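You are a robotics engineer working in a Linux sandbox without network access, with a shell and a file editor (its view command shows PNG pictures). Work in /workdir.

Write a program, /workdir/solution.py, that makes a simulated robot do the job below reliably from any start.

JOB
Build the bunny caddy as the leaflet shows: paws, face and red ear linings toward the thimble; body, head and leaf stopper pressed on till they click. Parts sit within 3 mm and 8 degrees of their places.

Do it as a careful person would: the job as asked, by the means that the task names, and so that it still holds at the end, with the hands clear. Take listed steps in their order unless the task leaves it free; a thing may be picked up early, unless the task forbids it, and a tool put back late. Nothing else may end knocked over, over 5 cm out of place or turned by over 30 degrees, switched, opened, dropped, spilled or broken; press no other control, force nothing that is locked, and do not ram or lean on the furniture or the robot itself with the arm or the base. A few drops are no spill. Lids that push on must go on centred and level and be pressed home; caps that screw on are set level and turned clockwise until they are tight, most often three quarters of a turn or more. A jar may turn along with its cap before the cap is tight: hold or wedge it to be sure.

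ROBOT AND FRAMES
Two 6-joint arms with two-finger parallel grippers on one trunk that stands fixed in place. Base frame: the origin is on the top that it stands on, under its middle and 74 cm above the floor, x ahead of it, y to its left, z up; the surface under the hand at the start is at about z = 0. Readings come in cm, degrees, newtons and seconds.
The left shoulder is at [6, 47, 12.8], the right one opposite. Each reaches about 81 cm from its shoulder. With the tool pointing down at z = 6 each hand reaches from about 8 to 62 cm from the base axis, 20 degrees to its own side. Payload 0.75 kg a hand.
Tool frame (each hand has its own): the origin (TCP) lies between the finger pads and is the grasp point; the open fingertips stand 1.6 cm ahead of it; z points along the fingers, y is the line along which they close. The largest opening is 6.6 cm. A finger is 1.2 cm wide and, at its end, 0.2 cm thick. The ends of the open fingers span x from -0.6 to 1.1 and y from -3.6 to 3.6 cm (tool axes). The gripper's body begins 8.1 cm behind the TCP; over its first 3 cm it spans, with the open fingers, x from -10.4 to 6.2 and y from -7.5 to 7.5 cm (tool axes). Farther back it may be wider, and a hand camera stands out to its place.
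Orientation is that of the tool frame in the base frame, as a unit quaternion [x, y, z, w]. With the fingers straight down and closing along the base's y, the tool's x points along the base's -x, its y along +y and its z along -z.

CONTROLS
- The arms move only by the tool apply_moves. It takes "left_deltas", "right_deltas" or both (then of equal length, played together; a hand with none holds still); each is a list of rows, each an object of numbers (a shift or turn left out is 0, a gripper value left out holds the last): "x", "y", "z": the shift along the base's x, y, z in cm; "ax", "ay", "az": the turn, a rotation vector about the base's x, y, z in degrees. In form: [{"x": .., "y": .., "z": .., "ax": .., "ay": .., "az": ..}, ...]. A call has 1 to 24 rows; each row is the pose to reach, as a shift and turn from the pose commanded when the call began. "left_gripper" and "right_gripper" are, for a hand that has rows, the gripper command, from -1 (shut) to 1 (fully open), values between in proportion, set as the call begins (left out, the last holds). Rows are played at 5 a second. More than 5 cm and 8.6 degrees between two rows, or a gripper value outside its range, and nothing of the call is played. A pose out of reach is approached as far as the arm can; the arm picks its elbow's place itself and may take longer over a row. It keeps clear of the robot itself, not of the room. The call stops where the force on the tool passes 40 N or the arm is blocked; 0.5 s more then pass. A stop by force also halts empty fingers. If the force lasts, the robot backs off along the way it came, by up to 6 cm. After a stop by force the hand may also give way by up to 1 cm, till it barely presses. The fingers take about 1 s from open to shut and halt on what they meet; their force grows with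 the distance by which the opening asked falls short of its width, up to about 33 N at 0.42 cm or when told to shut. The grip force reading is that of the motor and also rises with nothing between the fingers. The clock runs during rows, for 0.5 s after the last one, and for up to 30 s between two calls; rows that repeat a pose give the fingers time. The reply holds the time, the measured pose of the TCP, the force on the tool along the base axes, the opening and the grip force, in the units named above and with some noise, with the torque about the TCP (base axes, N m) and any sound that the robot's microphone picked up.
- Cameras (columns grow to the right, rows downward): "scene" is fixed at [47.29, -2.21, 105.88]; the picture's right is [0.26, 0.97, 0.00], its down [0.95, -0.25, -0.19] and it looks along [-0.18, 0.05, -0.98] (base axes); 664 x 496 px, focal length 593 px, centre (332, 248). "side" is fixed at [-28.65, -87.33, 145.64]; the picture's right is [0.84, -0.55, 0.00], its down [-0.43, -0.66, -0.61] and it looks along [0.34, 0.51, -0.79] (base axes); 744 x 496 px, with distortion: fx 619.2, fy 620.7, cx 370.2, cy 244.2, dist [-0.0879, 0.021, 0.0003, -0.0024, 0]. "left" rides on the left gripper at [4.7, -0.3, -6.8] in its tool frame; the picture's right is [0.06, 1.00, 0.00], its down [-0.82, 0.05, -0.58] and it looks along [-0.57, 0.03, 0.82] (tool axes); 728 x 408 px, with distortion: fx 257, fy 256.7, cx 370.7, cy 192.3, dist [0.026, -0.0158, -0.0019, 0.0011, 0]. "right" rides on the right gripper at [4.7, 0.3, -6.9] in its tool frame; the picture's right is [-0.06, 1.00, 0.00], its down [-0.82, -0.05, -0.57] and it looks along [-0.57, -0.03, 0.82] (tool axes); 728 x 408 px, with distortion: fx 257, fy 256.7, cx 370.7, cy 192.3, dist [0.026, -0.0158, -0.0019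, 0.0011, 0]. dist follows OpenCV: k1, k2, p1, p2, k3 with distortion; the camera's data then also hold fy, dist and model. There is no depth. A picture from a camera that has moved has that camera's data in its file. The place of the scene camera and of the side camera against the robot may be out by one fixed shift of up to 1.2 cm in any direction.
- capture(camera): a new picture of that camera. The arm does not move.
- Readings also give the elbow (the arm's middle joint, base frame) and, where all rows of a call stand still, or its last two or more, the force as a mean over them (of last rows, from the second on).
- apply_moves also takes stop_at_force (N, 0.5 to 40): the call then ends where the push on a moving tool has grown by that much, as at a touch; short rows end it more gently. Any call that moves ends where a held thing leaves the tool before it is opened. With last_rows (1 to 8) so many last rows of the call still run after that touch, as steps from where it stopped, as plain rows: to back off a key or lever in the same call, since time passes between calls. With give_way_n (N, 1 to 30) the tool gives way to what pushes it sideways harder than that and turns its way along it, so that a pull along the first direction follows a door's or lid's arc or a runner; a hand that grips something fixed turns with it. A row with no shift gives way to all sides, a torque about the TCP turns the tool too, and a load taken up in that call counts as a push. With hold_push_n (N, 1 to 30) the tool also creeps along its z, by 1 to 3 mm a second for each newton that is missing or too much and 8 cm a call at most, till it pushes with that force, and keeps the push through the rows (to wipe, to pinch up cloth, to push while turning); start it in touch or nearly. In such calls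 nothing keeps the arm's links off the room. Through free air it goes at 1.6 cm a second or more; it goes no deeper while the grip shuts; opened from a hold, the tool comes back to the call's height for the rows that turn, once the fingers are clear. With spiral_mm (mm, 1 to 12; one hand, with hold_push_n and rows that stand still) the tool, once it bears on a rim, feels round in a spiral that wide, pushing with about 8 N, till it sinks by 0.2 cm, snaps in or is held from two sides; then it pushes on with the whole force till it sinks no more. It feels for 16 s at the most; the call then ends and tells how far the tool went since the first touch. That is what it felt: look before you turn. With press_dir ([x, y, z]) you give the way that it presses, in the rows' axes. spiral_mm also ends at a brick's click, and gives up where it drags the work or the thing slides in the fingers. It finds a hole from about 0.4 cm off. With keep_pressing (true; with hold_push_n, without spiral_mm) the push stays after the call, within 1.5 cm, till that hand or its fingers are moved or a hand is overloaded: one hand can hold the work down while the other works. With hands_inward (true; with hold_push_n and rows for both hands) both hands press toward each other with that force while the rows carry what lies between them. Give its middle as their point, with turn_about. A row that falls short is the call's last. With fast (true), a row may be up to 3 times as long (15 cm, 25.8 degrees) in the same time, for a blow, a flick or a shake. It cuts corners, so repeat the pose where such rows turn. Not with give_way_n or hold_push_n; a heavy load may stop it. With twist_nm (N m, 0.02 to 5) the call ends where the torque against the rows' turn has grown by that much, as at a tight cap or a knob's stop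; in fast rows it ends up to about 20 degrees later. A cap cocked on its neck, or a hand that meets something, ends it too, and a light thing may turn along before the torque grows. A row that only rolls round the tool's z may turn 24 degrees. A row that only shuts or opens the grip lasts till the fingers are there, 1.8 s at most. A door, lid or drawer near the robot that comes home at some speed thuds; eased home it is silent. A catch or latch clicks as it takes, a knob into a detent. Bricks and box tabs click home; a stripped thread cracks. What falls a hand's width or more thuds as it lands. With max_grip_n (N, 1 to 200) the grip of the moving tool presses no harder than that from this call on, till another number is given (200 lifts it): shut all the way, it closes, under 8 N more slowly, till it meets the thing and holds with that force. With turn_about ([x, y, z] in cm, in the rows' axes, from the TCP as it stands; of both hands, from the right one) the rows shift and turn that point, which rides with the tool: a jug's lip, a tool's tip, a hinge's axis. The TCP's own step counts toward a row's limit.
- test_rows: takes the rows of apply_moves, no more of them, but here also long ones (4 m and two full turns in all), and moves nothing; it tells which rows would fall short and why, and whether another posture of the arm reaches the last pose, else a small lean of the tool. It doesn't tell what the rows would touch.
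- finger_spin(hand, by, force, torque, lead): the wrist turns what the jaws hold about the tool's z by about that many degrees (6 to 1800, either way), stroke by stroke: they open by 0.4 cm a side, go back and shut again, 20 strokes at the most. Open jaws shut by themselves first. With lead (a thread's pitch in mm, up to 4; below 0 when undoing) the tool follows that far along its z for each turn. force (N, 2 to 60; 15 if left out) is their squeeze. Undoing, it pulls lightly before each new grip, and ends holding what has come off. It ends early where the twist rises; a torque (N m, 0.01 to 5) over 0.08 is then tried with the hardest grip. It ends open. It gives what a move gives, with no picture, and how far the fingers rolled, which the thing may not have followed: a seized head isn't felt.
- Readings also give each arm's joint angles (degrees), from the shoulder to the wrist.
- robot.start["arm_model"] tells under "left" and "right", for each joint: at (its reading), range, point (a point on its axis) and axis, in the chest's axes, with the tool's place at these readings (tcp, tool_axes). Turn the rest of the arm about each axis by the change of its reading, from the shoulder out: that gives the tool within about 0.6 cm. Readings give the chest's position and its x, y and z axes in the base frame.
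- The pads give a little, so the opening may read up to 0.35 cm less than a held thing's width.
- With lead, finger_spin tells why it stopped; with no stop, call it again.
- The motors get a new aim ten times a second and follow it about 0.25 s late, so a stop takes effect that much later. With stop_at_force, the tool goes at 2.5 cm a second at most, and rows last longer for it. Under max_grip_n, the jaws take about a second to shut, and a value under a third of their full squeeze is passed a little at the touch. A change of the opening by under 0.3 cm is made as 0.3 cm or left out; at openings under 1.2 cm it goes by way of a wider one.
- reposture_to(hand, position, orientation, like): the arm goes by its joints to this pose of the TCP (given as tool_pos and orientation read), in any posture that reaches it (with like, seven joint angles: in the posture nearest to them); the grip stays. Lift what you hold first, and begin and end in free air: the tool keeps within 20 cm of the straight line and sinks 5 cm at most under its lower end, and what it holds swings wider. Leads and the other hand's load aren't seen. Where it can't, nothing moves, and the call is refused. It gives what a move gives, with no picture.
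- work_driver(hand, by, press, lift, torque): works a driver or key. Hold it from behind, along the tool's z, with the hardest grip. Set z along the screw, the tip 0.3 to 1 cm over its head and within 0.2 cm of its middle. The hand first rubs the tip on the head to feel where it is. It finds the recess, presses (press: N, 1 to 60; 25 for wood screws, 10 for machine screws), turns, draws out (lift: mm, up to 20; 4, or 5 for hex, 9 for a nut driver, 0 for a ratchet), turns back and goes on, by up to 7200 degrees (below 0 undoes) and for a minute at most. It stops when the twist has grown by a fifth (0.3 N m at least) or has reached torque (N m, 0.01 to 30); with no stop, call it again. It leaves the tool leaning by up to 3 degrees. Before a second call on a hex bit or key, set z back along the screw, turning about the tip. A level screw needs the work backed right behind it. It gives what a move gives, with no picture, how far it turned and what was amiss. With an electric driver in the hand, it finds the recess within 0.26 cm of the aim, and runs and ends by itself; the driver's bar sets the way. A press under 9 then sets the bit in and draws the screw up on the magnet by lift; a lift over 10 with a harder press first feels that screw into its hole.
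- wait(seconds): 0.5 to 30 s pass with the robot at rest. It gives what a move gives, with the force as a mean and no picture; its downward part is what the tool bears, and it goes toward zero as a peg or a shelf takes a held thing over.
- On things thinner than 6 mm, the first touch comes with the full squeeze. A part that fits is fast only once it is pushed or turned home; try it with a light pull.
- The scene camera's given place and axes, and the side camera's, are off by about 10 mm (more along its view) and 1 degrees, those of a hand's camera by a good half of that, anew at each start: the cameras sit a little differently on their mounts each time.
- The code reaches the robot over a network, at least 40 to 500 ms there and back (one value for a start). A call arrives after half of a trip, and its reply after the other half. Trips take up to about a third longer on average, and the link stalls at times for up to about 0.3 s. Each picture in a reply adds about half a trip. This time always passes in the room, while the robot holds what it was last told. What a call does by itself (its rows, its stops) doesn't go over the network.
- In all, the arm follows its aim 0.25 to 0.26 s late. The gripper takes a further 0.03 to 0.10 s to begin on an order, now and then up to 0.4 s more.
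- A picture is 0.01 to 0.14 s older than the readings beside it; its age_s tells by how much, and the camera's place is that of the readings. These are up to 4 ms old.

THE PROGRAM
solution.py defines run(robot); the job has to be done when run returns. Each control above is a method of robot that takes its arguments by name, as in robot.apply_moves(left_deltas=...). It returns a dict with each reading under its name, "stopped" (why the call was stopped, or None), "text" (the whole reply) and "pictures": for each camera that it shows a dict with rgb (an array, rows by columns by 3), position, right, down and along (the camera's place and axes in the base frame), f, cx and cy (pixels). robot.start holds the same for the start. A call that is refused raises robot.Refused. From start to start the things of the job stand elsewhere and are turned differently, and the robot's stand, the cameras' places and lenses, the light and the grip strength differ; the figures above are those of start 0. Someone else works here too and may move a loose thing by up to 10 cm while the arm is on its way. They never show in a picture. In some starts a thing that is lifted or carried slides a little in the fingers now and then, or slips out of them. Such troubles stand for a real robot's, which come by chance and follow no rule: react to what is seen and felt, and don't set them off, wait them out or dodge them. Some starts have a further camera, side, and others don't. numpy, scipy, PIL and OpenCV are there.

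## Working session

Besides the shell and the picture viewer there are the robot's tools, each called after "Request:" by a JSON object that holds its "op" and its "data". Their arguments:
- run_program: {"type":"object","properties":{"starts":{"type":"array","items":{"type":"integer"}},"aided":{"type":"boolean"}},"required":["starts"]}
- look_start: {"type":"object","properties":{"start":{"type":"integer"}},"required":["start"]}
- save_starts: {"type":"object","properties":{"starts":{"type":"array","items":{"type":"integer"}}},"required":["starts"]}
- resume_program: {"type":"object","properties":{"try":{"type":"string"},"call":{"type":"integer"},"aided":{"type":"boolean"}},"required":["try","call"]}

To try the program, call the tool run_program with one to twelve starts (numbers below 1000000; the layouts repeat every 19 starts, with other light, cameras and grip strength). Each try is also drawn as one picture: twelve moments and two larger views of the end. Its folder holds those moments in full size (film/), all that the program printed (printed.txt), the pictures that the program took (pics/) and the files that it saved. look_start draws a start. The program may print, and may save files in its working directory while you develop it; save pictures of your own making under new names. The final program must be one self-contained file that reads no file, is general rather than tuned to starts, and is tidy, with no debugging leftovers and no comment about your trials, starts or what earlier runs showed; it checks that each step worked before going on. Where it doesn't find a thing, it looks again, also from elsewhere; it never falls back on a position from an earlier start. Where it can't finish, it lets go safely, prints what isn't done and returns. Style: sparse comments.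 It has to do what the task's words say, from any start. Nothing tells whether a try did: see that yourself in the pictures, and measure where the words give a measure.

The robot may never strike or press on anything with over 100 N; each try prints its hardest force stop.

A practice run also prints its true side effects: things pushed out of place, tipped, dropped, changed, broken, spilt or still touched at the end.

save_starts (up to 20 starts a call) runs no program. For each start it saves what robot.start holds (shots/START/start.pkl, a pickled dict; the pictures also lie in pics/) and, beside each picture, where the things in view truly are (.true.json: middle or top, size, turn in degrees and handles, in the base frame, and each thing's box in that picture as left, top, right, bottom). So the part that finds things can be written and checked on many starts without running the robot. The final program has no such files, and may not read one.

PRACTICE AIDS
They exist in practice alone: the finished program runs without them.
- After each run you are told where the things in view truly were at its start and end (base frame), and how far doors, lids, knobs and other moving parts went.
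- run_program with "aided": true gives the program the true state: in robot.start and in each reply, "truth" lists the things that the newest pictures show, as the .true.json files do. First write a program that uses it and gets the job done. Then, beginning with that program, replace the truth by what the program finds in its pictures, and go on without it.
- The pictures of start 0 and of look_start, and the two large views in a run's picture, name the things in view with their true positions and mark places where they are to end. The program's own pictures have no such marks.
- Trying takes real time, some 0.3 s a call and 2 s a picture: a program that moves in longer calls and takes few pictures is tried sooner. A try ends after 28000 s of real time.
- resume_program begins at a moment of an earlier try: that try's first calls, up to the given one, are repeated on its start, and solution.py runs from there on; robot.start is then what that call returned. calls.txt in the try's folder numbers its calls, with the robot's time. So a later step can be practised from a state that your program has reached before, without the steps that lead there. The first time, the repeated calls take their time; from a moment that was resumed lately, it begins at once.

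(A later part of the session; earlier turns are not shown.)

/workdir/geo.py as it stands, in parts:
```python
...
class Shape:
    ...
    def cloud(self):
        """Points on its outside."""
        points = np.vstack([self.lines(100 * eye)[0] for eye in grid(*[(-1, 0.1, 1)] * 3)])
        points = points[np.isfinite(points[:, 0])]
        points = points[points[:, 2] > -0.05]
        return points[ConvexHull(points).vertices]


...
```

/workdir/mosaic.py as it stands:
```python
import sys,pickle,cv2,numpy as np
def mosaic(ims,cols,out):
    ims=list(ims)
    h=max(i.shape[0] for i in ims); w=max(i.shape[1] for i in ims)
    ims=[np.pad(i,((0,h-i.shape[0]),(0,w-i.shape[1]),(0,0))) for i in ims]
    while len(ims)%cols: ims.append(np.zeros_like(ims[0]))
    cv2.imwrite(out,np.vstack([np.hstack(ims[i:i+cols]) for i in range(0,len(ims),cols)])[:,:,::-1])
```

```bash
cd /workdir && cat arm.py rig.py
```

```text
from kin import *
from vision import *


# ---------------------------------------------------------------- arms

class Trouble(Exception):
    pass


def finger_spheres():
    """Spheres that fill the +y finger of the shut gripper, with a little to spare."""
    rows = []
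    for z in (1.45, 1.05, 0.55, -0.1, -0.9, -1.9, -3.1, -4.3, -5.4):
        s = min((1.6 - z) / 6.1, 1)
        r = 0.13 + 0.95 * s
        low, high = -0.25 - 2.45 * s + r, 0.8 + 2.1 * s - r
        rows += [(x, r + 0.35 * s, z, r + 0.04 + 0.35 * s) for x in np.linspace(low, high, 3)]
    return np.array(rows + [(x, y, -7.3, 1.8) for x in (-1.1, 1.1) for y in (1.4, 3)])


FINGER = finger_spheres()
FINGER_HULL = np.array([(x, y, z) for z, xs, ys in ((1.6, (-0.3, 0.85), (0, 0.3)), (-4.5, (-2.7, 2.9), (0.3, 2.5)),
                                                    (-5.8, (-2.6, 2.9), (0.35, 2.6))) for x in xs for y in ys])
PALM = np.array([(x, y, -10.1, 2.5) for x in (-1.8, 1.8) for y in (-5.8, -2.9, 0, 2.9, 5.8)]
                + [(-8.8, 0, -11.7, 3.3), (-6.5, 0, -14, 3.5), (4.7, 0, -8.4, 2.3), (4.5, 0, -11.5, 2.8),
                   (0, 0, -13.8, 4.6)])
# Share of the way from shoulder to elbow, or from elbow to wrist, and radius.
UPPER_ARM = np.array([(0.45, 7.5), (0.75, 7.5), (1, 6.5)])
FOREARM = np.array([(0.2, 5.5), (0.4, 5), (0.6, 4.5), (0.8, 4.5), (1, 5)])
# What may be wrong in an arm's readings: joint zeros, the camera's mount, the stand's place and tilt.
DOUBT = np.array([1.5, 1, 1, 3, 3, 3, 0.5, 0.5, 0.5, 0.4, 0.4, 0.4, 0.5, 0.5, 0.4, 0.3, 0.3])
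WIDEST = 6.6


def camera_pose(picture):
    U, _, V = np.linalg.svd(np.c_[picture['right'], picture['down'], picture['along']])
    return pose(picture['position'], U @ V)


def from_segment(P, a, b):
    d = (b - a)[..., None, :]
    P = P - a[..., None, :]
    return norm(P - d * np.clip((P * d).sum(-1) / (d * d).sum(-1), 0, 1)[..., None])


class Arm:
    """Joint vectors are as read; poses are true ones, as far as the calibration knows."""

    def __init__(self, start, name):
        self.name = name
        self.chain = Chain(start['arm_model'][name], start['chest position'])
        self.read(start)
        self.command = self.q
        self.given_mount = inv(self.chain.tool(self.q)) @ camera_pose(start['pictures'][name])
        self.correct(np.zeros(len(DOUBT)))
        self.gains, self.load = None, None
        self.home = self.chain.joints(pose([24, 40 * self.chain.side, 26], leaning(-20 * self.chain.side, 0)))

    def read(self, reply):
        T = pose(reply[self.name + '_tool_pos'], Rotation.from_quat(reply[self.name + '_orientation']).as_matrix())
        self.q = self.chain.joints(T)
        self.gap = reply[self.name + '_finger_gap']
        self.force = np.array(reply[self.name + '_force'], float)

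    def correct(self, fault):
        self.fault = fault
        self.mount = nudged(self.given_mount, fault[6:12])
        shoulder = pose(self.chain.shoulder)
        self.stand = nudged(shoulder, np.r_[fault[12:], 0]) @ inv(shoulder)

    def tool(self, q=None):
        return self.stand @ self.chain.tool((self.q if q is None else q) + self.fault[:6])

    def joints(self, T):
        return self.chain.joints(inv(self.stand) @ T) - self.fault[:6]

    def sensitivity(self, q, point):
        """How each fault shifts a point that rides with the camera, and turns it."""
        T, origins, axes = self.chain.forward(q + self.fault[:6])
        R = T[:3, :3].T

        def turning(axes, origins):
            return np.c_[np.radians(np.cross(axes, point - origins)), axes]

        return np.vstack([turning(axes, origins), np.c_[R, 0 * R], turning(R, at(T, self.mount[:3, 3])),
                          np.eye(3, 6), turning(np.eye(2, 3), self.chain.shoulder)]).T

    def spheres(self, q, gap):
        """Centres and radii of the spheres of the hand and then the links, and the hand's gap to those links."""
        T, origins, _ = self.chain.forward(q + self.fault[:6])
        finger = FINGER + [0, gap / 2, 0, 0]
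        hand = np.vstack([finger, finger * [1, -1, 1, 1], PALM])
        shoulder, elbow, wrist = (origins[..., i, :] for i in (0, 2, 3))
        links = [a[..., None, :] + rows[:, :1] * (b - a)[..., None, :]
                 for a, b, rows in ((shoulder, elbow, UPPER_ARM), (elbow, wrist, FOREARM))]
        centres = at(self.stand, np.concatenate([at(T, hand[:, :3]), *links], -2))
        palm = at(T, PALM[:-1, :3])
        own = np.minimum(from_segment(palm, shoulder, elbow) - 7, from_segment(palm, elbow, wrist) - 2.6) - PALM[:-1, 3]
        return centres, np.r_[hand[:, 3], UPPER_ARM[:, 1], FOREARM[:, 1]], own.min(-1)

    def bulk(self):
        """The arm as solids, for what it hides from a camera."""
        T = self.tool()
        finger = FINGER_HULL + [0, self.gap / 2, 0]
        centres, radii, _ = self.spheres(self.q, self.gap)
        rest = slice(2 * len(FINGER), None)
        return [(Shape(Hull(finger), Hull(finger * [1, -1, 1])), T),
                (Shape(*(Ball(c, 0.85 * r, NONE, gap=9) for c, r in zip(centres[rest], radii[rest]))), np.eye(4))]
from arm import *


# ---------------------------------------------------------------- moving and looking

class Rig:
    """Both arms and their cameras among the things on the table."""

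    def __init__(self, robot):
        self.robot = robot
        self.arms = [Arm(robot.start, name) for name in ('left', 'right')]
        self.random = np.random.default_rng(0)
        self.things = []
        self.fixtures = [(POLE, np.eye(4))] + [(PEDESTAL, pose(arm.chain.shoulder * [1, 1, 0])) for arm in self.arms]
        self.unknown = []
        self.said = ''

    def other(self, arm):
        return self.arms[1 - self.arms.index(arm)]

    def tools(self):
        return {arm: arm.tool() for arm in self.arms}

    def solids(self, without=()):
        tools = self.tools()
        return [(t.shape, t.placed(tools)) for t in self.things if t.pose is not None and t not in without]

    def clearance(self, arm, q, gap=None, without=(), alone=False, load=None):
        """The least gap between the arm at each q and everything else, apart from the things in without."""
        centres, radii, own = arm.spheres(q, arm.gap if gap is None else gap)
        if load is not None:
            beads = load.shape.middle + UP * load.shape.half[2] * np.linspace(-0.7, 0.7, 3)[:, None]
            centres = np.concatenate([at(arm.tool(q) @ load.pose, beads), centres], -2)
            radii = np.r_[np.full(3, np.hypot(load.shape.half[:2].max(), 0.35 * load.shape.half[2])), radii]
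        room = self.solids((*without, arm.load)) + self.unknown + self.fixtures
        least = np.minimum(gaps(room, centres, radii), centres[..., 2] - radii).min(-1)
        least = np.minimum(least, own + 1.5)
        if not alone:
            least = np.minimum(least, self.apart(centres, radii, self.other(arm)))
        return np.where(arm.chain.room(q) > 0, least, -9)

    @staticmethod
    def apart(centres, radii, other, q=None):
        theirs, sizes, _ = other.spheres(other.q if q is None else q, other.gap)
        theirs, sizes = theirs[1::2], sizes[1::2] + 0.5
        squares = (centres ** 2).sum(-1)[..., None] + (theirs ** 2).sum(-1) - 2 * centres @ theirs.T
        return ((np.sqrt(np.maximum(squares, 0)) - sizes).min(-1) - radii).min(-1) - 1

    def take(self, reply):
        for arm in self.arms:
            arm.read(reply)
        self.said = reply['text']
        return reply

    def play(self, arm, path, gap=None, **options):
        """Commands these joint vectors in turn; tells why the move stopped, if it did."""
        if gap is not None:
            options[arm.name + '_gripper'] = float(np.clip(2 * gap / WIDEST - 1, -1, 1))
        for i in range(0, len(path), 20):
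            origin, piece = arm.chain.tool(arm.command), np.asarray(path[i:i + 20])
            rows = [dict(zip(('x', 'y', 'z', 'ax', 'ay', 'az'), offset(T, origin).tolist()))
                    for T in arm.chain.tool(piece)]
            reply = self.take(self.robot.apply_moves(**{arm.name + '_deltas': rows}, **options))
            arm.command = piece[-1]
            if reply['stopped'] or 'commanded pose is now' in reply['text']:
                arm.command = arm.q
                return reply['stopped'] or 'fell short'
        return None

    def glide(self, arm, knots, pace=1.0, gap=None, **options):
        """Moves through the joint vectors knots, easing in and out."""
        knots = np.array([arm.command, *knots])
        s = np.linspace(0, len(knots) - 1, 20 * len(knots))
        fine = np.stack([np.interp(s, np.arange(len(knots)), joint) for joint in knots.T], 1)
        T = arm.chain.tool(fine)
        turned = norm(turn_of(T[1:, :3, :3] @ np.swapaxes(T[:-1, :3, :3], 1, 2)))
        rows = np.maximum.reduce([norm(np.diff(T[:, :3, 3], axis=0)) / 4.4, turned / 7.6,
                                  np.abs(np.diff(fine, axis=0)).max(1) / 10]) / pace
        way = np.r_[0, np.cumsum(rows + 1e-9)]
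        n = int(np.ceil(way[-1])) + 2
        speed = np.minimum(np.minimum(np.arange(n) + 1, np.arange(n, 0, -1)), 3)
        marks = np.cumsum(speed) / speed.sum() * way[-1]
        path = np.stack([np.interp(marks, way, joint) for joint in fine.T], 1)
        return self.play(arm, [*path, path[-1]], gap, **options)

    def route(self, arm, goal):
        """Joint vectors that lead clear of everything to goal, or None."""
        start = arm.q
        ends = self.clearance(arm, np.array([start, goal]), load=arm.load)
        tips = arm.tool(np.array([start, goal]))[:, :3, 3]

        def free(a, b):
            q = a + (b - a) * np.linspace(0, 1, 3 + int(np.abs(b - a).max() / 2.5))[:, None]
            away = norm(arm.tool(q)[:, None, :3, 3] - tips)
            need = np.minimum(1.5, (ends - 0.15 + 0.15 * away).min(1))
            return (self.clearance(arm, q, load=arm.load) >= need).all()

        if free(start, goal):
            return [goal]
        raised = [arm.joints(shifted(arm.tool(q), UP * h + 0.5 * h * unit(arm.chain.shoulder - arm.tool(q)[:3, 3])))
                  for h in (5, 10, 16) for q in (start, goal)]
        share = self.random.uniform(0, 1, (150, 1))
        vias = np.vstack([*raised, arm.home, start + (goal - start) * share
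                          + self.random.normal([0, -12, -8, 0, 0, 0], [15, 15, 18, 25, 25, 25], (150, 6))])
        vias = vias[self.clearance(arm, vias, load=arm.load) >= 1.5]

        def length(a, b):
            return norm((a - b) * [1, 1, 1, 0.4, 0.4, 0.2])

        vias = vias[np.argsort(length(vias, start) + length(vias, goal))][:70]
        leaving, arriving = [], []
        for via in vias:
            out, back = free(start, via), free(via, goal)
            if out and back:
                return [via, goal]
            if out:
                for second in arriving[:3]:
                    if free(via, second):
                        return [via, second, goal]
                leaving.append(via)
            if back:
                for first in leaving[:3]:
                    if free(first, via):
                        return [first, via, goal]
                arriving.append(via)
        return None

    def travel(self, arm, goal, gap=None):
        knots = self.route(arm, goal)
        if knots is None:
            raise Trouble(f'no free way for the {arm.name} arm')
        stopped = self.glide(arm, knots, gap=gap)
        if stopped:
            raise Trouble(f'the {arm.name} arm was stopped: {stopped}')

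    def park(self, arm):
        if np.abs(arm.q - arm.home).max() > 3:
            self.travel(arm, arm.home)

    def capture(self, arm, calibrated=True):
        picture = self.robot.capture(camera=arm.name)['pictures'][arm.name]
        T = arm.tool() @ arm.mount
        if arm.gains is None:
            arm.gains = white_balance(View(picture, T))
        robot = self.fixtures + self.other(arm).bulk() + (arm.bulk() if calibrated else [])
        view = View(picture, T, arm.gains, self.tools(), robot)
        view.q = arm.q
        if not calibrated:
            view.block_dark()
        return view

    def viewpoints(self, arm, targets, distances, elevations, off_axis=(42, 56), n=9000):
        """Random joint vectors from which the camera sees one of the targets past its fingers."""
        def between(span):
            return self.random.uniform(*span, n)

        sight = leaning(between((-180, 180)), 90 - between(elevations), between((-180, 180)))
        R = sight @ rx(between((-12, 12))) @ ry(between(off_axis))
        targets = np.reshape(targets, (-1, 3))
        eyes = targets[self.random.integers(len(targets), size=n)] - sight[:, :, 2] * between(distances)[:, None]
        q = arm.joints(pose(eyes - R @ arm.mount[:3, 3], R))
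        q = q[(arm.chain.room(q) > 3) & (np.abs(q[:, 3]) < 120) & (eyes[:, 0] < 62)][:1000]
        return q[self.clearance(arm, q) >= 1.5]

    def go_to_one(self, arm, choices):
        """Travels to the first of these joint vectors that has a free way."""
        for q in choices[:6]:
            knots = self.route(arm, q)
            if knots is not None:
                stopped = self.glide(arm, knots)
                if stopped:
                    raise Trouble(f'the {arm.name} arm was stopped: {stopped}')
                return True
        return False


def effort(arm, q):
    """Roughly the seconds that a move to q takes."""
    return np.abs((q - arm.q) * [1, 1, 1, 0.7, 0.7, 0.6]).max(-1) / 30


def in_sight(arm, q, X):
    """Which points the camera at each q has in the free part of its picture, and their distances."""
    T = arm.tool(q)
    rays = at(inv(T), X) - arm.mount[:3, 3]
    C = rays @ arm.mount[:3, :3]
    framed = (np.abs(C[..., 0]) < 1.3 * C[..., 2]) & (np.abs(C[..., 1]) < 0.68 * C[..., 2])
    beyond = -rays[..., 0] > 0.72 * rays[..., 2]
    between = np.abs(rays[..., 1]) < 0.045 * arm.gap * rays[..., 2]
    return framed & (beyond | between), norm(rays)
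```

```bash
cd /workdir && cat calib.py find.py
```

```text
from rig import *


# ---------------------------------------------------------------- calibration

LOOSE = np.array([3, 3, 3, 20, 20, 20])
FLAT = np.array([1, 1, 0.002, 0.01, 0.01, 5])
STILL = (1e-4, 1e-4)


def best_match(shape, poses, shifts, views, others=(), blur=0.25):
    scores = match(shape, poses, shifts, views, others, blur)
    i, j = np.unravel_index(scores.argmax(), scores.shape)
    return shifted(poses[i], shifts[j])


def spot_base(view):
    """A first guess at the base from its mint top, front and back either way."""
    xs, ys = np.arange(5, 55, 0.5), np.arange(-35, 35, 0.5)
    X = grid(xs, ys, [DECK])
    mint = (likeness(view.colours(view.pixels(X)), MINT) > 0.3) & view.shows(X)
    mint = cv2.morphologyEx(mint.reshape(len(xs), -1).astype('u1'), cv2.MORPH_OPEN, np.ones((5, 5), 'u1'))
    count, labels, stats, _ = cv2.connectedComponentsWithStats(mint)
    if count < 2 or stats[1:, 4].max() < 400:
        return []
    centre, (w, h), turned = cv2.minAreaRect(X[labels.ravel() == 1 + stats[1:, 4].argmax(), :2].astype('f4'))
    return [pose([*centre, 0], rz(turned + (0 if w > h else 90) + flip)) for flip in (0, 180)]


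def sight_base(view, guess):
    """The base's pose as this view alone has it, and the fit's score."""
    poses = [shifted(guess @ pose(R=rz(a)), UP * z) for a in np.arange(-9, 10, 4.5) for z in (-2, 0, 2)]
    steps = np.arange(-5, 5.1, 0.7)
    base = Thing('base', BASE, best_match(BASE, poses, grid(steps, steps, [0]), [view], blur=0.7))
    fit = Fit({base: LOOSE}, [view], reaches=(12, 9, 6, 4, 3, 2, 2), sway=STILL)
    return base.pose, fit.score[base] * (fit.count[base] > 60)


class Calibration:
    """Finds each arm's faults, and the base's place, from how the base looks to the hand cameras."""

    NOISE = np.repeat([0.03, 0.12], 3)

    def __init__(self, rig):
        self.rig, self.base, self.sightings = rig, None, []
        self.information = np.diag(np.r_[1 / DOUBT, 1 / DOUBT, 0.01, 0.01, 0.01] ** 2)
        self.misfit = np.zeros(0)

    def rows(self, arm, q):
        J = np.zeros((6, 2 * len(DOUBT) + 3))
        first = self.rig.arms.index(arm) * len(DOUBT)
        J[:, first:first + len(DOUBT)] = arm.sensitivity(q, self.base[:3, 3])
        J[[0, 1, 5], [-3, -2, -1]] = -1
        return J / self.NOISE[:, None]

    def solve(self):
        arms = self.rig.arms
        stiffness = np.r_[1 / DOUBT, 1 / DOUBT, 0.01, 0.01, 0.01] ** 2
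        for width in (300, 100, 30, 10, 6, 6, 6):
            H, g = np.diag(stiffness), -stiffness * np.r_[arms[0].fault, arms[1].fault, 0, 0, 0]
            misfit = []
            for arm, q, seen in self.sightings:
                J, r = self.rows(arm, q), offset(self.base, arm.tool(q) @ arm.mount @ seen) / self.NOISE
                w = 1 / (1 + (r @ r) / width ** 2)
                H += w * J.T @ J
                g += w * J.T @ r
                misfit.append(norm(r))
            step = np.linalg.solve(H, g)
            for arm, change in zip(arms, np.split(step[:-3], 2)):
                arm.correct(arm.fault + change)
            self.base = nudged(self.base, np.r_[step[-3:-1], 0, 0, 0, step[-1]])
        self.information, self.misfit = H, np.array(misfit)

    def find_base(self, arm):
        for target in ((30, 0, 0), (30, 12, 0), (30, -12, 0), (20, 0, 0), (40, 0, 0)):
            q = self.rig.viewpoints(arm, target, (30, 36), (55, 85), off_axis=(50, 56))
            if self.rig.go_to_one(arm, q[np.argsort(effort(arm, q))]):
                view = self.rig.capture(arm, calibrated=False)
                T, score = max((sight_base(view, guess) for guess in spot_base(view)), key=lambda found: found[1],
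                               default=(None, 0))
                if score > 0.35:
                    self.base = pose(T[:3, 3] * [1, 1, 0], rz(azimuth(T[:3, 0])))
                    self.sightings.append((arm, view.q, inv(view.pose) @ T))
                    return
        raise Trouble('the caddy base was not found')

    def add_view(self, arm):
        """Takes the view of the base that tells the most for the least travel."""
        outline = at(self.base, [(*p, DECK) for p in rounded(23, 15, 3, 3)] + [(0, 0, DECK)])
        q = self.rig.viewpoints(arm, at(self.base, [0, 0, DECK]), (17, 30), (40, 88), off_axis=(5, 58))
        q = q[in_sight(arm, q, outline)[0].mean(1) > 0.75][:120]
        spread = np.linalg.inv(self.information)
        gain = np.array([np.linalg.slogdet(np.eye(6) + J @ spread @ J.T)[1] for J in (self.rows(arm, a) for a in q)])
        if not self.rig.go_to_one(arm, q[np.argsort(0.4 * effort(arm, q) - gain)]):
            return None
        view = self.rig.capture(arm, calibrated=False)
        T, score = sight_base(view, self.base)
        if score > 0.35:
            self.sightings.append((arm, view.q, inv(view.pose) @ T))
            self.solve()
        return view

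    def good(self, arm):
        return sum(a is arm and misfit < 5 for (a, _, _), misfit in zip(self.sightings, self.misfit))

    def run(self):
        for arm in self.rig.arms:
            self.rig.park(arm)
        self.find_base(self.rig.arms[0])
        for arm in self.rig.arms:
            for _ in range(12):
                self.add_view(arm)
                if self.good(arm) >= 7:
                    break
            self.rig.park(arm)
        if min(map(self.good, self.rig.arms)) < 6:
            raise Trouble('the views of the base do not agree')
        return self.base
from calib import *


# ---------------------------------------------------------------- finding things

class Mosaic:
    """What several views show above a patch of the table."""

    STEP = 0.5

    def __init__(self, views, solids=(), low=(-6, -66), high=(68, 66)):
        self.views, self.solids, self.low = views, solids, np.array(low, float)
        self.xs, self.ys = (np.arange(a, b, self.STEP) for a, b in zip(low, high))
        self.layers = {}

    def layer(self, z):
        """For each view: the cells it shows at height z, their pixels, colours and weights."""
        if z not in self.layers:
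            X = grid(self.xs, self.ys, [z])
            self.layers[z] = []
            for view in self.views:
                cells = np.flatnonzero(norm(X - view.eye) < min(55, 3 * view.eye[2]))
                cells = cells[view.shows(X[cells])]
                rays = X[cells] - view.eye
                cells = cells[cast_all(self.solids, view.eye, unit(rays))[0] > norm(rays) - 2]
                uv = view.pixels(X[cells])
                self.layers[z].append((view, cells, X[cells], view.colours(uv), 25 / np.maximum(norm(X[cells] - view.eye), 20)))
        return self.layers[z]

    def mean(self, z, judge):
        total, weight = np.zeros((2, len(self.xs) * len(self.ys)))
        for view, cells, X, F, w in self.layer(z):
            total[cells] += w * judge(view, X, F)
            weight[cells] += w
        return (total / (weight + 0.4)).reshape(len(self.xs), -1)

    def votes(self, paint, z):
        return self.mean(z, lambda view, X, F: likeness(F, paint))

    def ball_votes(self, radius, z):
        def ringed(view, X, F):
            score = np.zeros(len(X))
            cream = likeness(F, CREAM) > 0.3
            X = X[cream, None]
            u = unit(np.cross(X - view.eye, view.pose[:3, 1] + 0.01))
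            v = unit(np.cross(X - view.eye, u))
            a = 2 * np.pi * spaced(12, 1)[:, None]
            ring = u * np.cos(a) + v * np.sin(a)
            A, B = (view.colours(view.pixels(X + r * ring)) for r in (radius - 0.4, radius + 0.5))
            edge = np.clip((contrast(A, B) - 0.03) / 0.12, 0, 1) * likeness(A, CREAM)
            score[cream] = np.sqrt(edge * np.roll(edge, 6, 1)).mean(1)
            return score

        return self.mean(z, ringed)

    def peaks(self, votes, size, least, most):
        blob = gaussian_filter(votes, 0.35 * size / self.STEP) - 0.7 * gaussian_filter(votes, 1.6 * size / self.STEP)
        i, j = np.nonzero((blob == maximum_filter(blob, 7)) & (blob > least))
        order = np.argsort(-blob[i, j])[:most]
        return np.c_[self.xs[i], self.ys[j]][order]

    def plan(self, probes, yaws, z):
        """The score and pose at which probes (paint, weight, points) agree best with the table, best first."""
        maps = [self.votes(paint, z).astype('f4') for paint, _, _ in probes]
        best, turned = np.full(maps[0].shape, -9.0), np.zeros(maps[0].shape)
        for yaw in yaws:
            score = 0
            for votes, (_, weight, points) in zip(maps, probes):
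                cells = np.rint(np.array(points) @ rz(yaw)[:2, :2].T / self.STEP).astype(int) + 55
                kernel = np.zeros((111, 111), 'f4')
                np.add.at(kernel, tuple(cells.T), weight / len(cells))
                score = score + cv2.filter2D(votes, -1, kernel, borderType=cv2.BORDER_CONSTANT)
            turned, best = np.where(score > best, yaw, turned), np.maximum(score, best)
        i, j = np.nonzero(best == maximum_filter(best, 31))
        return [pose([self.xs[i[k]], self.ys[j[k]], 0], rz(turned[i[k], j[k]])) for k in np.argsort(-best[i, j])]


def frame(w, h, n=9):
    s = np.linspace(-0.5, 0.5, n)
    return np.vstack([grid(s * w, [-h / 2, h / 2]), grid([-w / 2, w / 2], s * h)])


BASE_PLAN = [(MINT, 1, frame(19, 11)), (MINT, -1, frame(23.5, 15)), (MINT, -0.3, [CARROT_HOLE, THIMBLE_PEG, BODY_PEG])]
BOARD_PLAN = [(FELT, 1, frame(21.5, 19.5)), (FELT, -1, frame(25, 23)), (FELT, -0.5, frame(11, 1.5) + [0, 7]),
              (BROWN, 0.5, frame(11, 1.5) + [0, 7])]
LEAFLET_PLAN = [(WHITE, 1, grid(np.arange(-20, 21, 2), [0.7, 1.5])), (WHITE, -1, grid(np.arange(-20, 21, 2), [-0.7, -2])),
                (WHITE, -0.3, grid([-22, 22], [0.7, 1.5]))]


def nearest_views(views, point, solids, most):
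    def shows(view):
        rays = point + grid(*[(-0.7, 0.7)] * 3) - view.eye
        return (view.shows(rays + view.eye) & (cast_all(solids, view.eye, unit(rays))[0] > norm(rays) - 2.5)).mean() > 0.6

    return sorted(filter(shows, views), key=lambda view: norm(view.eye - point))[:most]


def fit_flat(thing, guesses, views, others=()):
    """Puts a thing that lies flat at the best of the guesses, refined; tells the score."""
    found = []
    for thing.pose in guesses:
        seen = sorted(views, key=lambda view: -view.shows(at(thing.pose, thing.shape.cloud)).mean()
                      / norm(view.eye - at(thing.pose, thing.shape.middle)))[:5]
        score = Fit({thing: FLAT}, seen, others, (10, 7, 4, 3, 2), STILL).score[thing]
        found.append((score, thing.pose))
    score, thing.pose = max(found, key=lambda pair: pair[0])
    return score


HEAD_MARKS = np.array([(-SLOT_X, 0, 2.33), (SLOT_X, 0, 2.33), (-0.98, -2.33, 0.78), (0.98, -2.33, 0.78), (0, 0, -2.2),
                       (0, -2.75, 0)])


def head_turns(centre, views, solids, rotations):
    """The rotations, best first, by how well the head's slots, eyes, hole and nose then match the views."""
    out = HEAD_MARKS @ np.swapaxes(rotations, 1, 2)
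    score = np.zeros(len(rotations))
    for view in views:
        X = centre + out
        plain = np.median(view.colours(view.pixels(centre + grid(*[(-1.2, 0, 1.2)] * 3)))[:, 0])
        F = view.colours(view.pixels(X))
        there = np.clip((plain - F[..., 0] - 0.25) / 0.45, 0, 1)
        there[:, -1] = np.clip((F[:, -1, 1] - 0.14) / 0.1, 0, 1)
        facing = np.clip((unit(out) * unit(view.eye - X)).sum(-1) * 3 - 0.3, 0, 1)
        score += ((there - 0.35) * facing * view.shows(X) * (X[..., 2] > 0.6)) @ [1.5, 1.5, 1, 1, 1.5, 1]
    return rotations[np.argsort(-score)]


def identify(part, xy, views, others, levels):
    """Puts the part in the pose near xy that fits the views best; tells the score."""
    solids = [(thing.shape, thing.pose) for thing in others]
    seen = nearest_views(views, np.r_[xy, levels[-1] + 1.5], solids, 4)
    if not seen:
        return 0
    poses = [pose(np.r_[xy - (R @ part.blob)[:2], -(part.shape.cloud @ R[2]).min()], R) for R in part.rests]
    steps = np.arange(-1.2, 1.3, 0.4)
    shifts = grid(steps, steps, levels)
    scores = match(part.shape, poses, shifts, seen[:3], solids)
    found = []
    for i in np.argsort(-scores.max(1))[:3]:
        if scores[i].max() > 0.75 * scores.max():
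            part.pose = shifted(poses[i], shifts[scores[i].argmax()])
            found.append((settle_pose(part, seen, others), part.pose))
    score, part.pose = max(found, key=lambda pair: pair[0], default=(0, None))
    return score


def settle_pose(part, views, others):
    """Refines a part's pose, trying the ways it may be turned in itself; tells the score."""
    def refined(T, reaches):
        part.pose = T
        return Fit({part: LOOSE}, views, others, reaches, STILL).score[part], part.pose

    solids = [(thing.shape, thing.pose) for thing in others]
    found = [refined(part.pose, (7, 5, 3, 2))]
    T = part.pose
    if part.shape is HEAD:
        centre = at(T, part.blob)
        for rotations in (rz(np.arange(0, 360, 3)), Rotation.random(20000, random_state=0).as_matrix()):
            R = head_turns(centre, views, solids, rotations)[0]
            found.append(refined(pose(centre - R @ part.blob, R), (4, 3, 2)))
    elif part.shape is BODY:
        rolled = [T @ pose(R=rz(a)) for a in range(0, 360, 10)]
        found.append(refined(best_match(BODY, rolled, np.zeros((1, 3)), views, solids, 0.15), (4, 3, 2)))
    score, part.pose = max(found, key=lambda pair: pair[0])
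    return score


def candidates(part, mosaic):
    if part.shape is HEAD:
        return mosaic.peaks(np.maximum(mosaic.ball_votes(2.6, 2.3), mosaic.ball_votes(2.6, 3.1)), 1.2, 0.04, 10)
    votes = np.max([mosaic.votes(part.paint, z) for z in (1.2, 2.3, 3.1, 4.5)], 0)
    return mosaic.peaks(votes, part.shape.half.min() + 0.5, 0.06, 6)


def height_at(solids, xy):
    depth = cast_all(solids, np.r_[xy, 50], -UP[None])[0][0]
    return max(0, 50 - depth)


def search(part, mosaic, others):
    """Puts the part where the mosaic's views show it best; tells the score."""
    solids = [(thing.shape, thing.pose) for thing in others]
    found = []
    for xy in candidates(part, mosaic):
        if any(isinstance(t, Part) and t.shape.distance(at(inv(t.pose), np.c_[[xy] * 3, (1.5, 3, 5)])).min() < -0.2
               for t in others):
            continue
        ground = [(t.shape, t.pose) for t in others if not isinstance(t, Part) and t.shape is not LEAFLET]
        levels = np.unique([round(height_at(ground, xy + d), 1) for d in grid(*[(-1.5, 0, 1.5)] * 2)])
        found.append((identify(part, xy, mosaic.views, others, levels[levels < 2.6] if levels[0] < 2.6 else [DECK]), part.pose))
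        if found[-1][0] > 0.7:
            break
    part.found = found
    score, part.pose = max(found, key=lambda pair: pair[0], default=(0, None))
    return score
```

```bash
cd /workdir && cat d_survey.py dev.py t2.py build.sh
```

```text
from calib import *
import pickle, time
LOG=[]
def run(robot):
    t0=time.time(); c0=time.process_time()
    rig=Rig(robot)
    rig.unknown=[(Shape(Hull(grid([-10,70],[-70,70],[0,9]))),np.eye(4)),(Shape(Hull([(x,y,z) for x,z in((43,0),(57,29),(80,0),(80,29)) for y in(-35,35)])),np.eye(4))]
    rig.unknown[0]=(Shape(Hull(grid([-10,70],[-70,70],[0,8.5]))),np.eye(4))
    cap=robot.capture; last={}
    class R:
        def __getattr__(s,k): return getattr(robot,k)
        def capture(s,camera):
            r=cap(camera=camera); LOG.append(dict(cam=camera,pic=r['pictures'][camera],truth=r.get('truth'),q=[a.q for a in rig.arms],gap=[a.gap for a in rig.arms],tag=TAG[0])); return r
    TAG=['cal']; rig.robot=R()
    cal=Calibration(rig)
    try:
        base=cal.run()
        print('cal',len(LOG),cal.misfit.round(1),time.time()-t0,time.process_time()-c0)
        TAG[0]='survey'
        X=grid(np.arange(0,61,3),np.arange(-57,58,3),[2]); X=X[gaps(rig.fixtures,X,0)>1]; seen=np.zeros(len(X))
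        for arm in rig.arms:
            mine=X[:,1]*arm.chain.side>-6
            for k in range(6):
                q=rig.viewpoints(arm,X[mine],(24,36),(45,88),off_axis=(35,58))[:300]
                ok,d=in_sight(arm,q,X); eye=(arm.tool(q)@arm.mount)[:,2,3]
                val=(ok&(d<42)&(eye[:,None]>0.5*d))@(0.4**seen*mine)
                if rig.go_to_one(arm,q[np.argsort(-val/val.max()+0.03*effort(arm,q))]):
                    v=rig.capture(arm); d=norm(X-v.eye); seen+=v.shows(X)&(d<42)&(v.eye[2]>0.5*d)
            rig.park(arm)
        print('cover',np.bincount(seen.astype(int)),time.time()-t0,time.process_time()-c0)
    finally:
        pickle.dump(dict(log=LOG,start={k:v for k,v in robot.start.items() if k!='pictures'}|{'pictures':{n:{k:v for k,v in robot.start['pictures'][n].items() if k!='rgb'} for n in('left','right')}},fault=[a.fault for a in rig.arms],gains=[a.gains for a in rig.arms],base=cal.base),open('log.pkl','wb'))
    np.set_printoptions(precision=2,suppress=True,linewidth=200)
    print(base[:2,3],azimuth(base[:3,0]).round(1),[(t['centre'],t['yaw']) for t in robot.start['truth'] if t['name']=='caddy base'])
# offline helpers
from calib import *
import pickle, json, time, glob, sys
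from mosaic import mosaic
np.set_printoptions(precision=2,suppress=True,linewidth=200)
def load(run):
    d=pickle.load(open(f'runs/{run}/log.pkl','rb'))
    rig=Rig(type('F',(),{'start':d['start']}))
    for a,f,g in zip(rig.arms,d['fault'],d['gains']): a.correct(f); a.gains=g
    return rig,d
def view_of(rig,l,calibrated=True):
    for a,q,g in zip(rig.arms,l['q'],l['gap']): a.q=q; a.gap=g
    rig.robot=type('R',(),{'capture':lambda s,camera:{'pictures':{camera:l['pic']}}})()
    v=rig.capture(rig.arms[l['cam']=='right'],calibrated); v.rgb=l['pic']['rgb']; return v
def draw(v,solids,scale=1,box=None,mask=False,rot=True):
    im=v.rgb.copy()
    if mask: im[...,2]=np.where(cv2.resize(v.blocked,im.shape[1::-1],interpolation=0)<900,160,im[...,2])
    x0,y0,x1,y1=box if box is not None else (0,0,im.shape[1],im.shape[0])
    im=np.pad(im,((900,900),(900,900),(0,0)))[y0+900:y1+900,x0+900:x1+900]
    im=cv2.resize(im,None,fx=scale,fy=scale,interpolation=cv2.INTER_CUBIC)
    for k,(sh,T) in enumerate(solids):
        for p in (Edges(v,sh,T,solids[:k]+solids[k+1:]).pixels-[x0,y0]+0.5)*scale-0.5: cv2.circle(im,tuple(int(round(a*16)) for a in p),8,(255,255,0),-1,cv2.LINE_AA,4)
    return im[::-1,::-1] if rot else im
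def crop(v,solids,c,r,size=400):
    p=np.clip(v.pixels(c),0,728).astype(int); r=int(min(400,r*257/max(1,(c-v.eye)@v.pose[:3,2])))+2
    return cv2.resize(draw(v,solids,size/2/r,(p[0]-r,p[1]-r,p[0]+r,p[1]+r)),(size,size))
def truth(d,name,k=-1):
    for l in d['log'][::k]:
        t=[t for t in l['truth'] if t['name']==name]
        if t: return t
def to_mine(d):
    t=truth(d,'caddy base')[0]; return d['base']@inv(pose([*t['centre'][:2],0],rz(t['yaw'])))
def ortho(views,T,xs,ys):
    X=at(T,grid(xs,ys,[0])); A=[]
    for v in views:
        uv=v.pixels(X).astype('f4').reshape(len(xs),len(ys),2); c=cv2.remap(v.rgb,uv,None,cv2.INTER_LINEAR).astype('f4')
        c[~(v.shows(X)&(norm(X-v.eye)<45)).reshape(len(xs),len(ys))]=np.nan; A.append(c)
    return np.nan_to_num(np.nanmedian(A,0)).astype('u1')
def refit(G,build,par,free,rounds=(6,4,3,2,2),give=(1,1,1,5,5,5),wprior=2.):
    "G: list of [views,T,others]"
    p0=np.array([par[k] for k in free]); q=p0.copy(); mk=lambda q: build({**par,**dict(zip(free,q))}); ng=len(G); N=6*ng+len(q)
    for R in rounds:
        sh=mk(q); S=[]; data=[]
        for j in range(len(q)):
            for h in(2e-4,-2e-4):
                qq=q.copy(); qq[j]+=h; s2=mk(qq)
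                if len(s2.lines(np.ones(3)*19)[0])==len(sh.lines(np.ones(3)*19)[0]): break
            S.append((s2,h))
        for g,(vs,T,oth) in enumerate(G):
            for v in vs:
                E=Edges(v,sh,T,oth)
                if len(E.points)<5: continue
                d,w=E.seek(v,R); X=E.points; e=at(inv(T),v.eye); P0=sh.lines(e)[0]
                gw=np.stack([((v.pixels(X+1e-3*a)-E.pixels)*E.normal).sum(1)/1e-3 for a in np.eye(3)],1)
                J=np.c_[gw,np.radians(np.cross(X-T[:3,3],gw)),np.array([np.nan_to_num((((s2.lines(e)[0]-P0)[E.index]@T[:3,:3].T)*gw).sum(1)/h) for s2,h in S]).reshape(-1,len(X)).T]
                data.append((J,d,w*np.minimum(1,15/E.depth),np.r_[6*g:6*g+6,6*ng:N]))
        x=np.zeros(N)
        for it in range(5):
            dg=np.r_[np.tile(1/np.array(give)**2,ng),np.full(len(q),wprior**2)]; H=np.diag(dg); b=dg*np.r_[np.zeros(6*ng),p0-q]; sc=tot=0
            for J,d,w,ii in data:
                r=d-J@x[ii]; ww=w/(1+(r/max(0.7,R/(2+it)))**2)**2; H[np.ix_(ii,ii)]+=J.T@(J*ww[:,None]); b[ii]+=J.T@(ww*d); sc+=(w*np.exp(-r*r/2)).sum(); tot+=w.sum()
            x=np.linalg.solve(H,b)
        for g in range(ng): G[g][1]=nudged(G[g][1],x[6*g:6*g+6])
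        q=q+x[6*ng:]
    sd=np.sqrt(np.diag(np.linalg.inv(H)))[6*ng:]
    print(round(sc/tot,2),', '.join(f'{k}={a:.2f}({b:.2f})' for k,a,b in zip(free,q,sd)))
    return {**par,**dict(zip(free,map(float,q)))}
from dev import *
from find import *
TN={'body':'bunny body','collar':'bunny collar','head':'bunny head','thimble':'thimble','spool':'wooden spool','pincushion':'pincushion','carrot':'carrot needle tube','stopper':'leaf stopper'}
ims=[]; out={}
for run in sys.argv[1:]:
    rig,d=load(run); V=[view_of(rig,l) for l in d['log']]; M=to_mine(d); t0=time.time()
    base=Thing('base',BASE,d['base']); mo=Mosaic(V); things=[base]
    lf=Thing('leaflet',LEAFLET); s=fit_flat(lf,mo.plan(LEAFLET_PLAN,np.arange(-110,-69,2),0)[:1],V); t=truth(d,'leaflet')[0]
    print(run,'leaflet',round(s,2),at(inv(M)@lf.pose,[0,9.65,0])[:2]-t['centre'][:2],azimuth(lf.pose[:3,0])-t['yaw'],time.time()-t0); things.append(lf)
    for T in mo.plan(BOARD_PLAN,np.arange(0,360,4),BOARD_TOP)[:2]:
        r=[]
        for sh in(BUNNY_BOARD,NOTIONS_BOARD): b=Thing('board',sh); r.append((fit_flat(b,[T],V,things),b))
        b=max(r,key=lambda a:a[0])[1]; t=truth(d,'bunny parts board' if b.shape is BUNNY_BOARD else 'caddy notions parts board')[0]; things.append(b)
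        print(' board',[round(a[0],2) for a in r],(inv(M)@b.pose)[:2,3]-t['centre'][:2],wrap(azimuth(b.pose[:3,0])-t['yaw']).round(1),time.time()-t0)
    mo=Mosaic(V,[(lf.shape,lf.pose)])
    P={p.name:p for p in kit()}
    for n in('body','pincushion','collar','spool','carrot','stopper','thimble','head'):
        p=P[n]; t1=time.time(); s=search(p,mo,things); t=truth(d,TN[n])
        if p.pose is None: print(' ',n,'none'); continue
        T=inv(M)@p.pose; c=at(p.pose,p.shape.middle)
        print(' ',n,[round(float(a[0]),2) for a in p.found],'err',at(T,p.shape.middle)-t[0]['centre'] if t else 'unseen','tilt',angle(T[:3,2],UP).round(),t and t[0]['tilt'],'yaw',wrap(azimuth(T[:3,0])-t[0]['yaw']).round() if p.faced and t else '',round(time.time()-t1,1))
        if s>.4: things.append(p)
        v=nearest_views(V,c,[],1)
        if v: ims.append(crop(v[0],[(p.shape,p.pose)],c,p.shape.radius*1.1,230))
    out[run]=[(t.name,t.pose,t.shape is BUNNY_BOARD) for t in things]
mosaic(ims,8,'view/a.png'); pickle.dump(out,open('t2.pkl','wb'))
#!/bin/bash
# usage: build.sh a.py b.py ... -> solution.py
python3 - "$@" <<'PY'
import sys,re,os
mods=[os.path.splitext(f)[0] for f in os.listdir('.') if f.endswith('.py')]
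out=[]
for f in sys.argv[1:]:
    s=open(f).read()
    s=re.sub(r'^from (%s) import .*\n'%'|'.join(mods),'',s,flags=re.M)
    out.append(s.strip('\n'))
open('solution.py','w').write('\n\n\n'.join(out)+'\n')
PY
python3 -c "import ast;ast.parse(open('solution.py').read())"
```

```bash
cd /workdir && sed -i "s/return points\[ConvexHull(points).vertices\]/return points[ConvexHull(points, qhull_options='QJ').vertices]/" geo.py && OMP_NUM_THREADS=1 timeout 550 python t2.py 008_start0 008_start1 008_start2
```

```text
008_start0 leaflet 0.57 [ 0.65 -0.48] -0.20918305096662948 0.27315521240234375
 board [np.float64(0.64), np.float64(0.46)] [ 0.07 -0.01] -0.4 1.2935388088226318
 board [np.float64(0.46), np.float64(0.58)] [-0.2  0.1] 0.3 1.4237034320831299
  body [0.76] err [ 0.21 -0.03  0.18] tilt 101.0 101 yaw -0.0 1.6
  pincushion [0.61, 0.0, 0.25, 0.2, 0.11, 0.21] err [-0.3   0.07  0.28] tilt 1.0 0 yaw  1.1
  collar [0.54, 0.54, 0.09, 0.04, 0.01, 0.08] err [ 0.1   0.02 -0.05] tilt 4.0 0 yaw  0.3
  spool [0.54, 0.1, 0.05] err [-0.34 -0.06  0.3 ] tilt 91.0 90 yaw  0.4
  carrot [0.61, 0.07, 0.03, 0.08, 0.04, 0.06] err [-0.27  0.08  0.15] tilt 85.0 85 yaw  1.1
  stopper [0.76] err [-0.1  -0.12  0.11] tilt 83.0 85 yaw  0.2
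  thimble [0.47, 0.14, 0.06, 0.04, 0.0, 0.14] err [-0.15  0.05  0.11] tilt 14.0 0 yaw  0.8
  head [0.74] err [ 0.02  0.12 -0.05] tilt 1.0 0 yaw 1.0 0.6
008_start1 leaflet 0.48 [0.15 0.07] 0.3294393622785776 0.2705504894256592
 board [np.float64(0.53), np.float64(0.42)] [-0.05 -0.04] 0.7 1.266193151473999
 board [np.float64(0.46), np.float64(0.62)] [-0.02 -0.02] 0.6 1.4196393489837646
  body [0.75] err [0.04 0.06 0.14] tilt 101.0 101 yaw 1.0 1.5
  pincushion [0.74] err [ 0.01 -0.03  0.19] tilt 1.0 0 yaw  0.2
  collar [0.52, 0.52, 0.09, 0.52, 0.16, 0.09] err [-0.04 -0.    0.04] tilt 1.0 0 yaw  0.3
  spool [0.54, 0.15, 0.1] err [-0.08  0.02  0.14] tilt 3.0 0 yaw  0.4
  carrot [0.76] err [-0.08  0.09  0.13] tilt 0.0 0 yaw  0.2
  stopper [0.67, 0.15, 0.0, 0.0, 0.0, 0.0] err [-0.09  0.    0.12] tilt 88.0 85 yaw  0.8
  thimble [0.48, 0.14, 0.15, 0.0, 0.12] err [-0.03 -0.01  0.12] tilt 9.0 0 yaw  0.7
  head [0.17, 0.29, 0.31, 0.42, 0.15, 0.46, 0.08, 0.08, 0.19] err [ 7.81 -0.46 -1.82] tilt 65.0 0 yaw 59.0 2.0
008_start2 leaflet 0.6 [0.53 0.01] 0.42638951683123594 0.27251744270324707
 board [np.float64(0.58), np.float64(0.41)] [-0.04 -0.02] 0.0 1.278263807296753
 board [np.float64(0.38), np.float64(0.56)] [ 0.13 -0.02] 0.4 1.4131438732147217
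  body [0.85] err [-0.07  0.02  0.18] tilt 81.0 81 yaw 0.0 2.2
  pincushion [0.73] err [0.15 0.   0.09] tilt 1.0 0 yaw  0.2
  collar [0.61, 0.62, 0.06, 0.07, 0.08, 0.02] err [-0.13 -0.08  0.12] tilt 3.0 0 yaw  0.3
  spool [0.7] err [ 0.13 -0.1   0.25] tilt 2.0 0 yaw  0.1
  carrot [0.76] err [ 0.03 -0.16  0.15] tilt 0.0 0 yaw  0.1
  stopper [0.45, 0.32, 0.0, 0.05, 0.0, 0.04] err [ 0.13 -0.02  0.11] tilt 85.0 85 yaw  0.8
  thimble [0.62, 0.11, 0.04, 0.04, 0.15, 0.05] err [-0.03  0.03  0.12] tilt 3.0 0 yaw  0.9
  head [0.64, 0.11, 0.22, 0.12, 0.17, 0.17, 0.18, 0.15, 0.12, 0.06] err [-0.07 -0.09 -0.1 ] tilt 2.0 0 yaw -1.0 2.2
```

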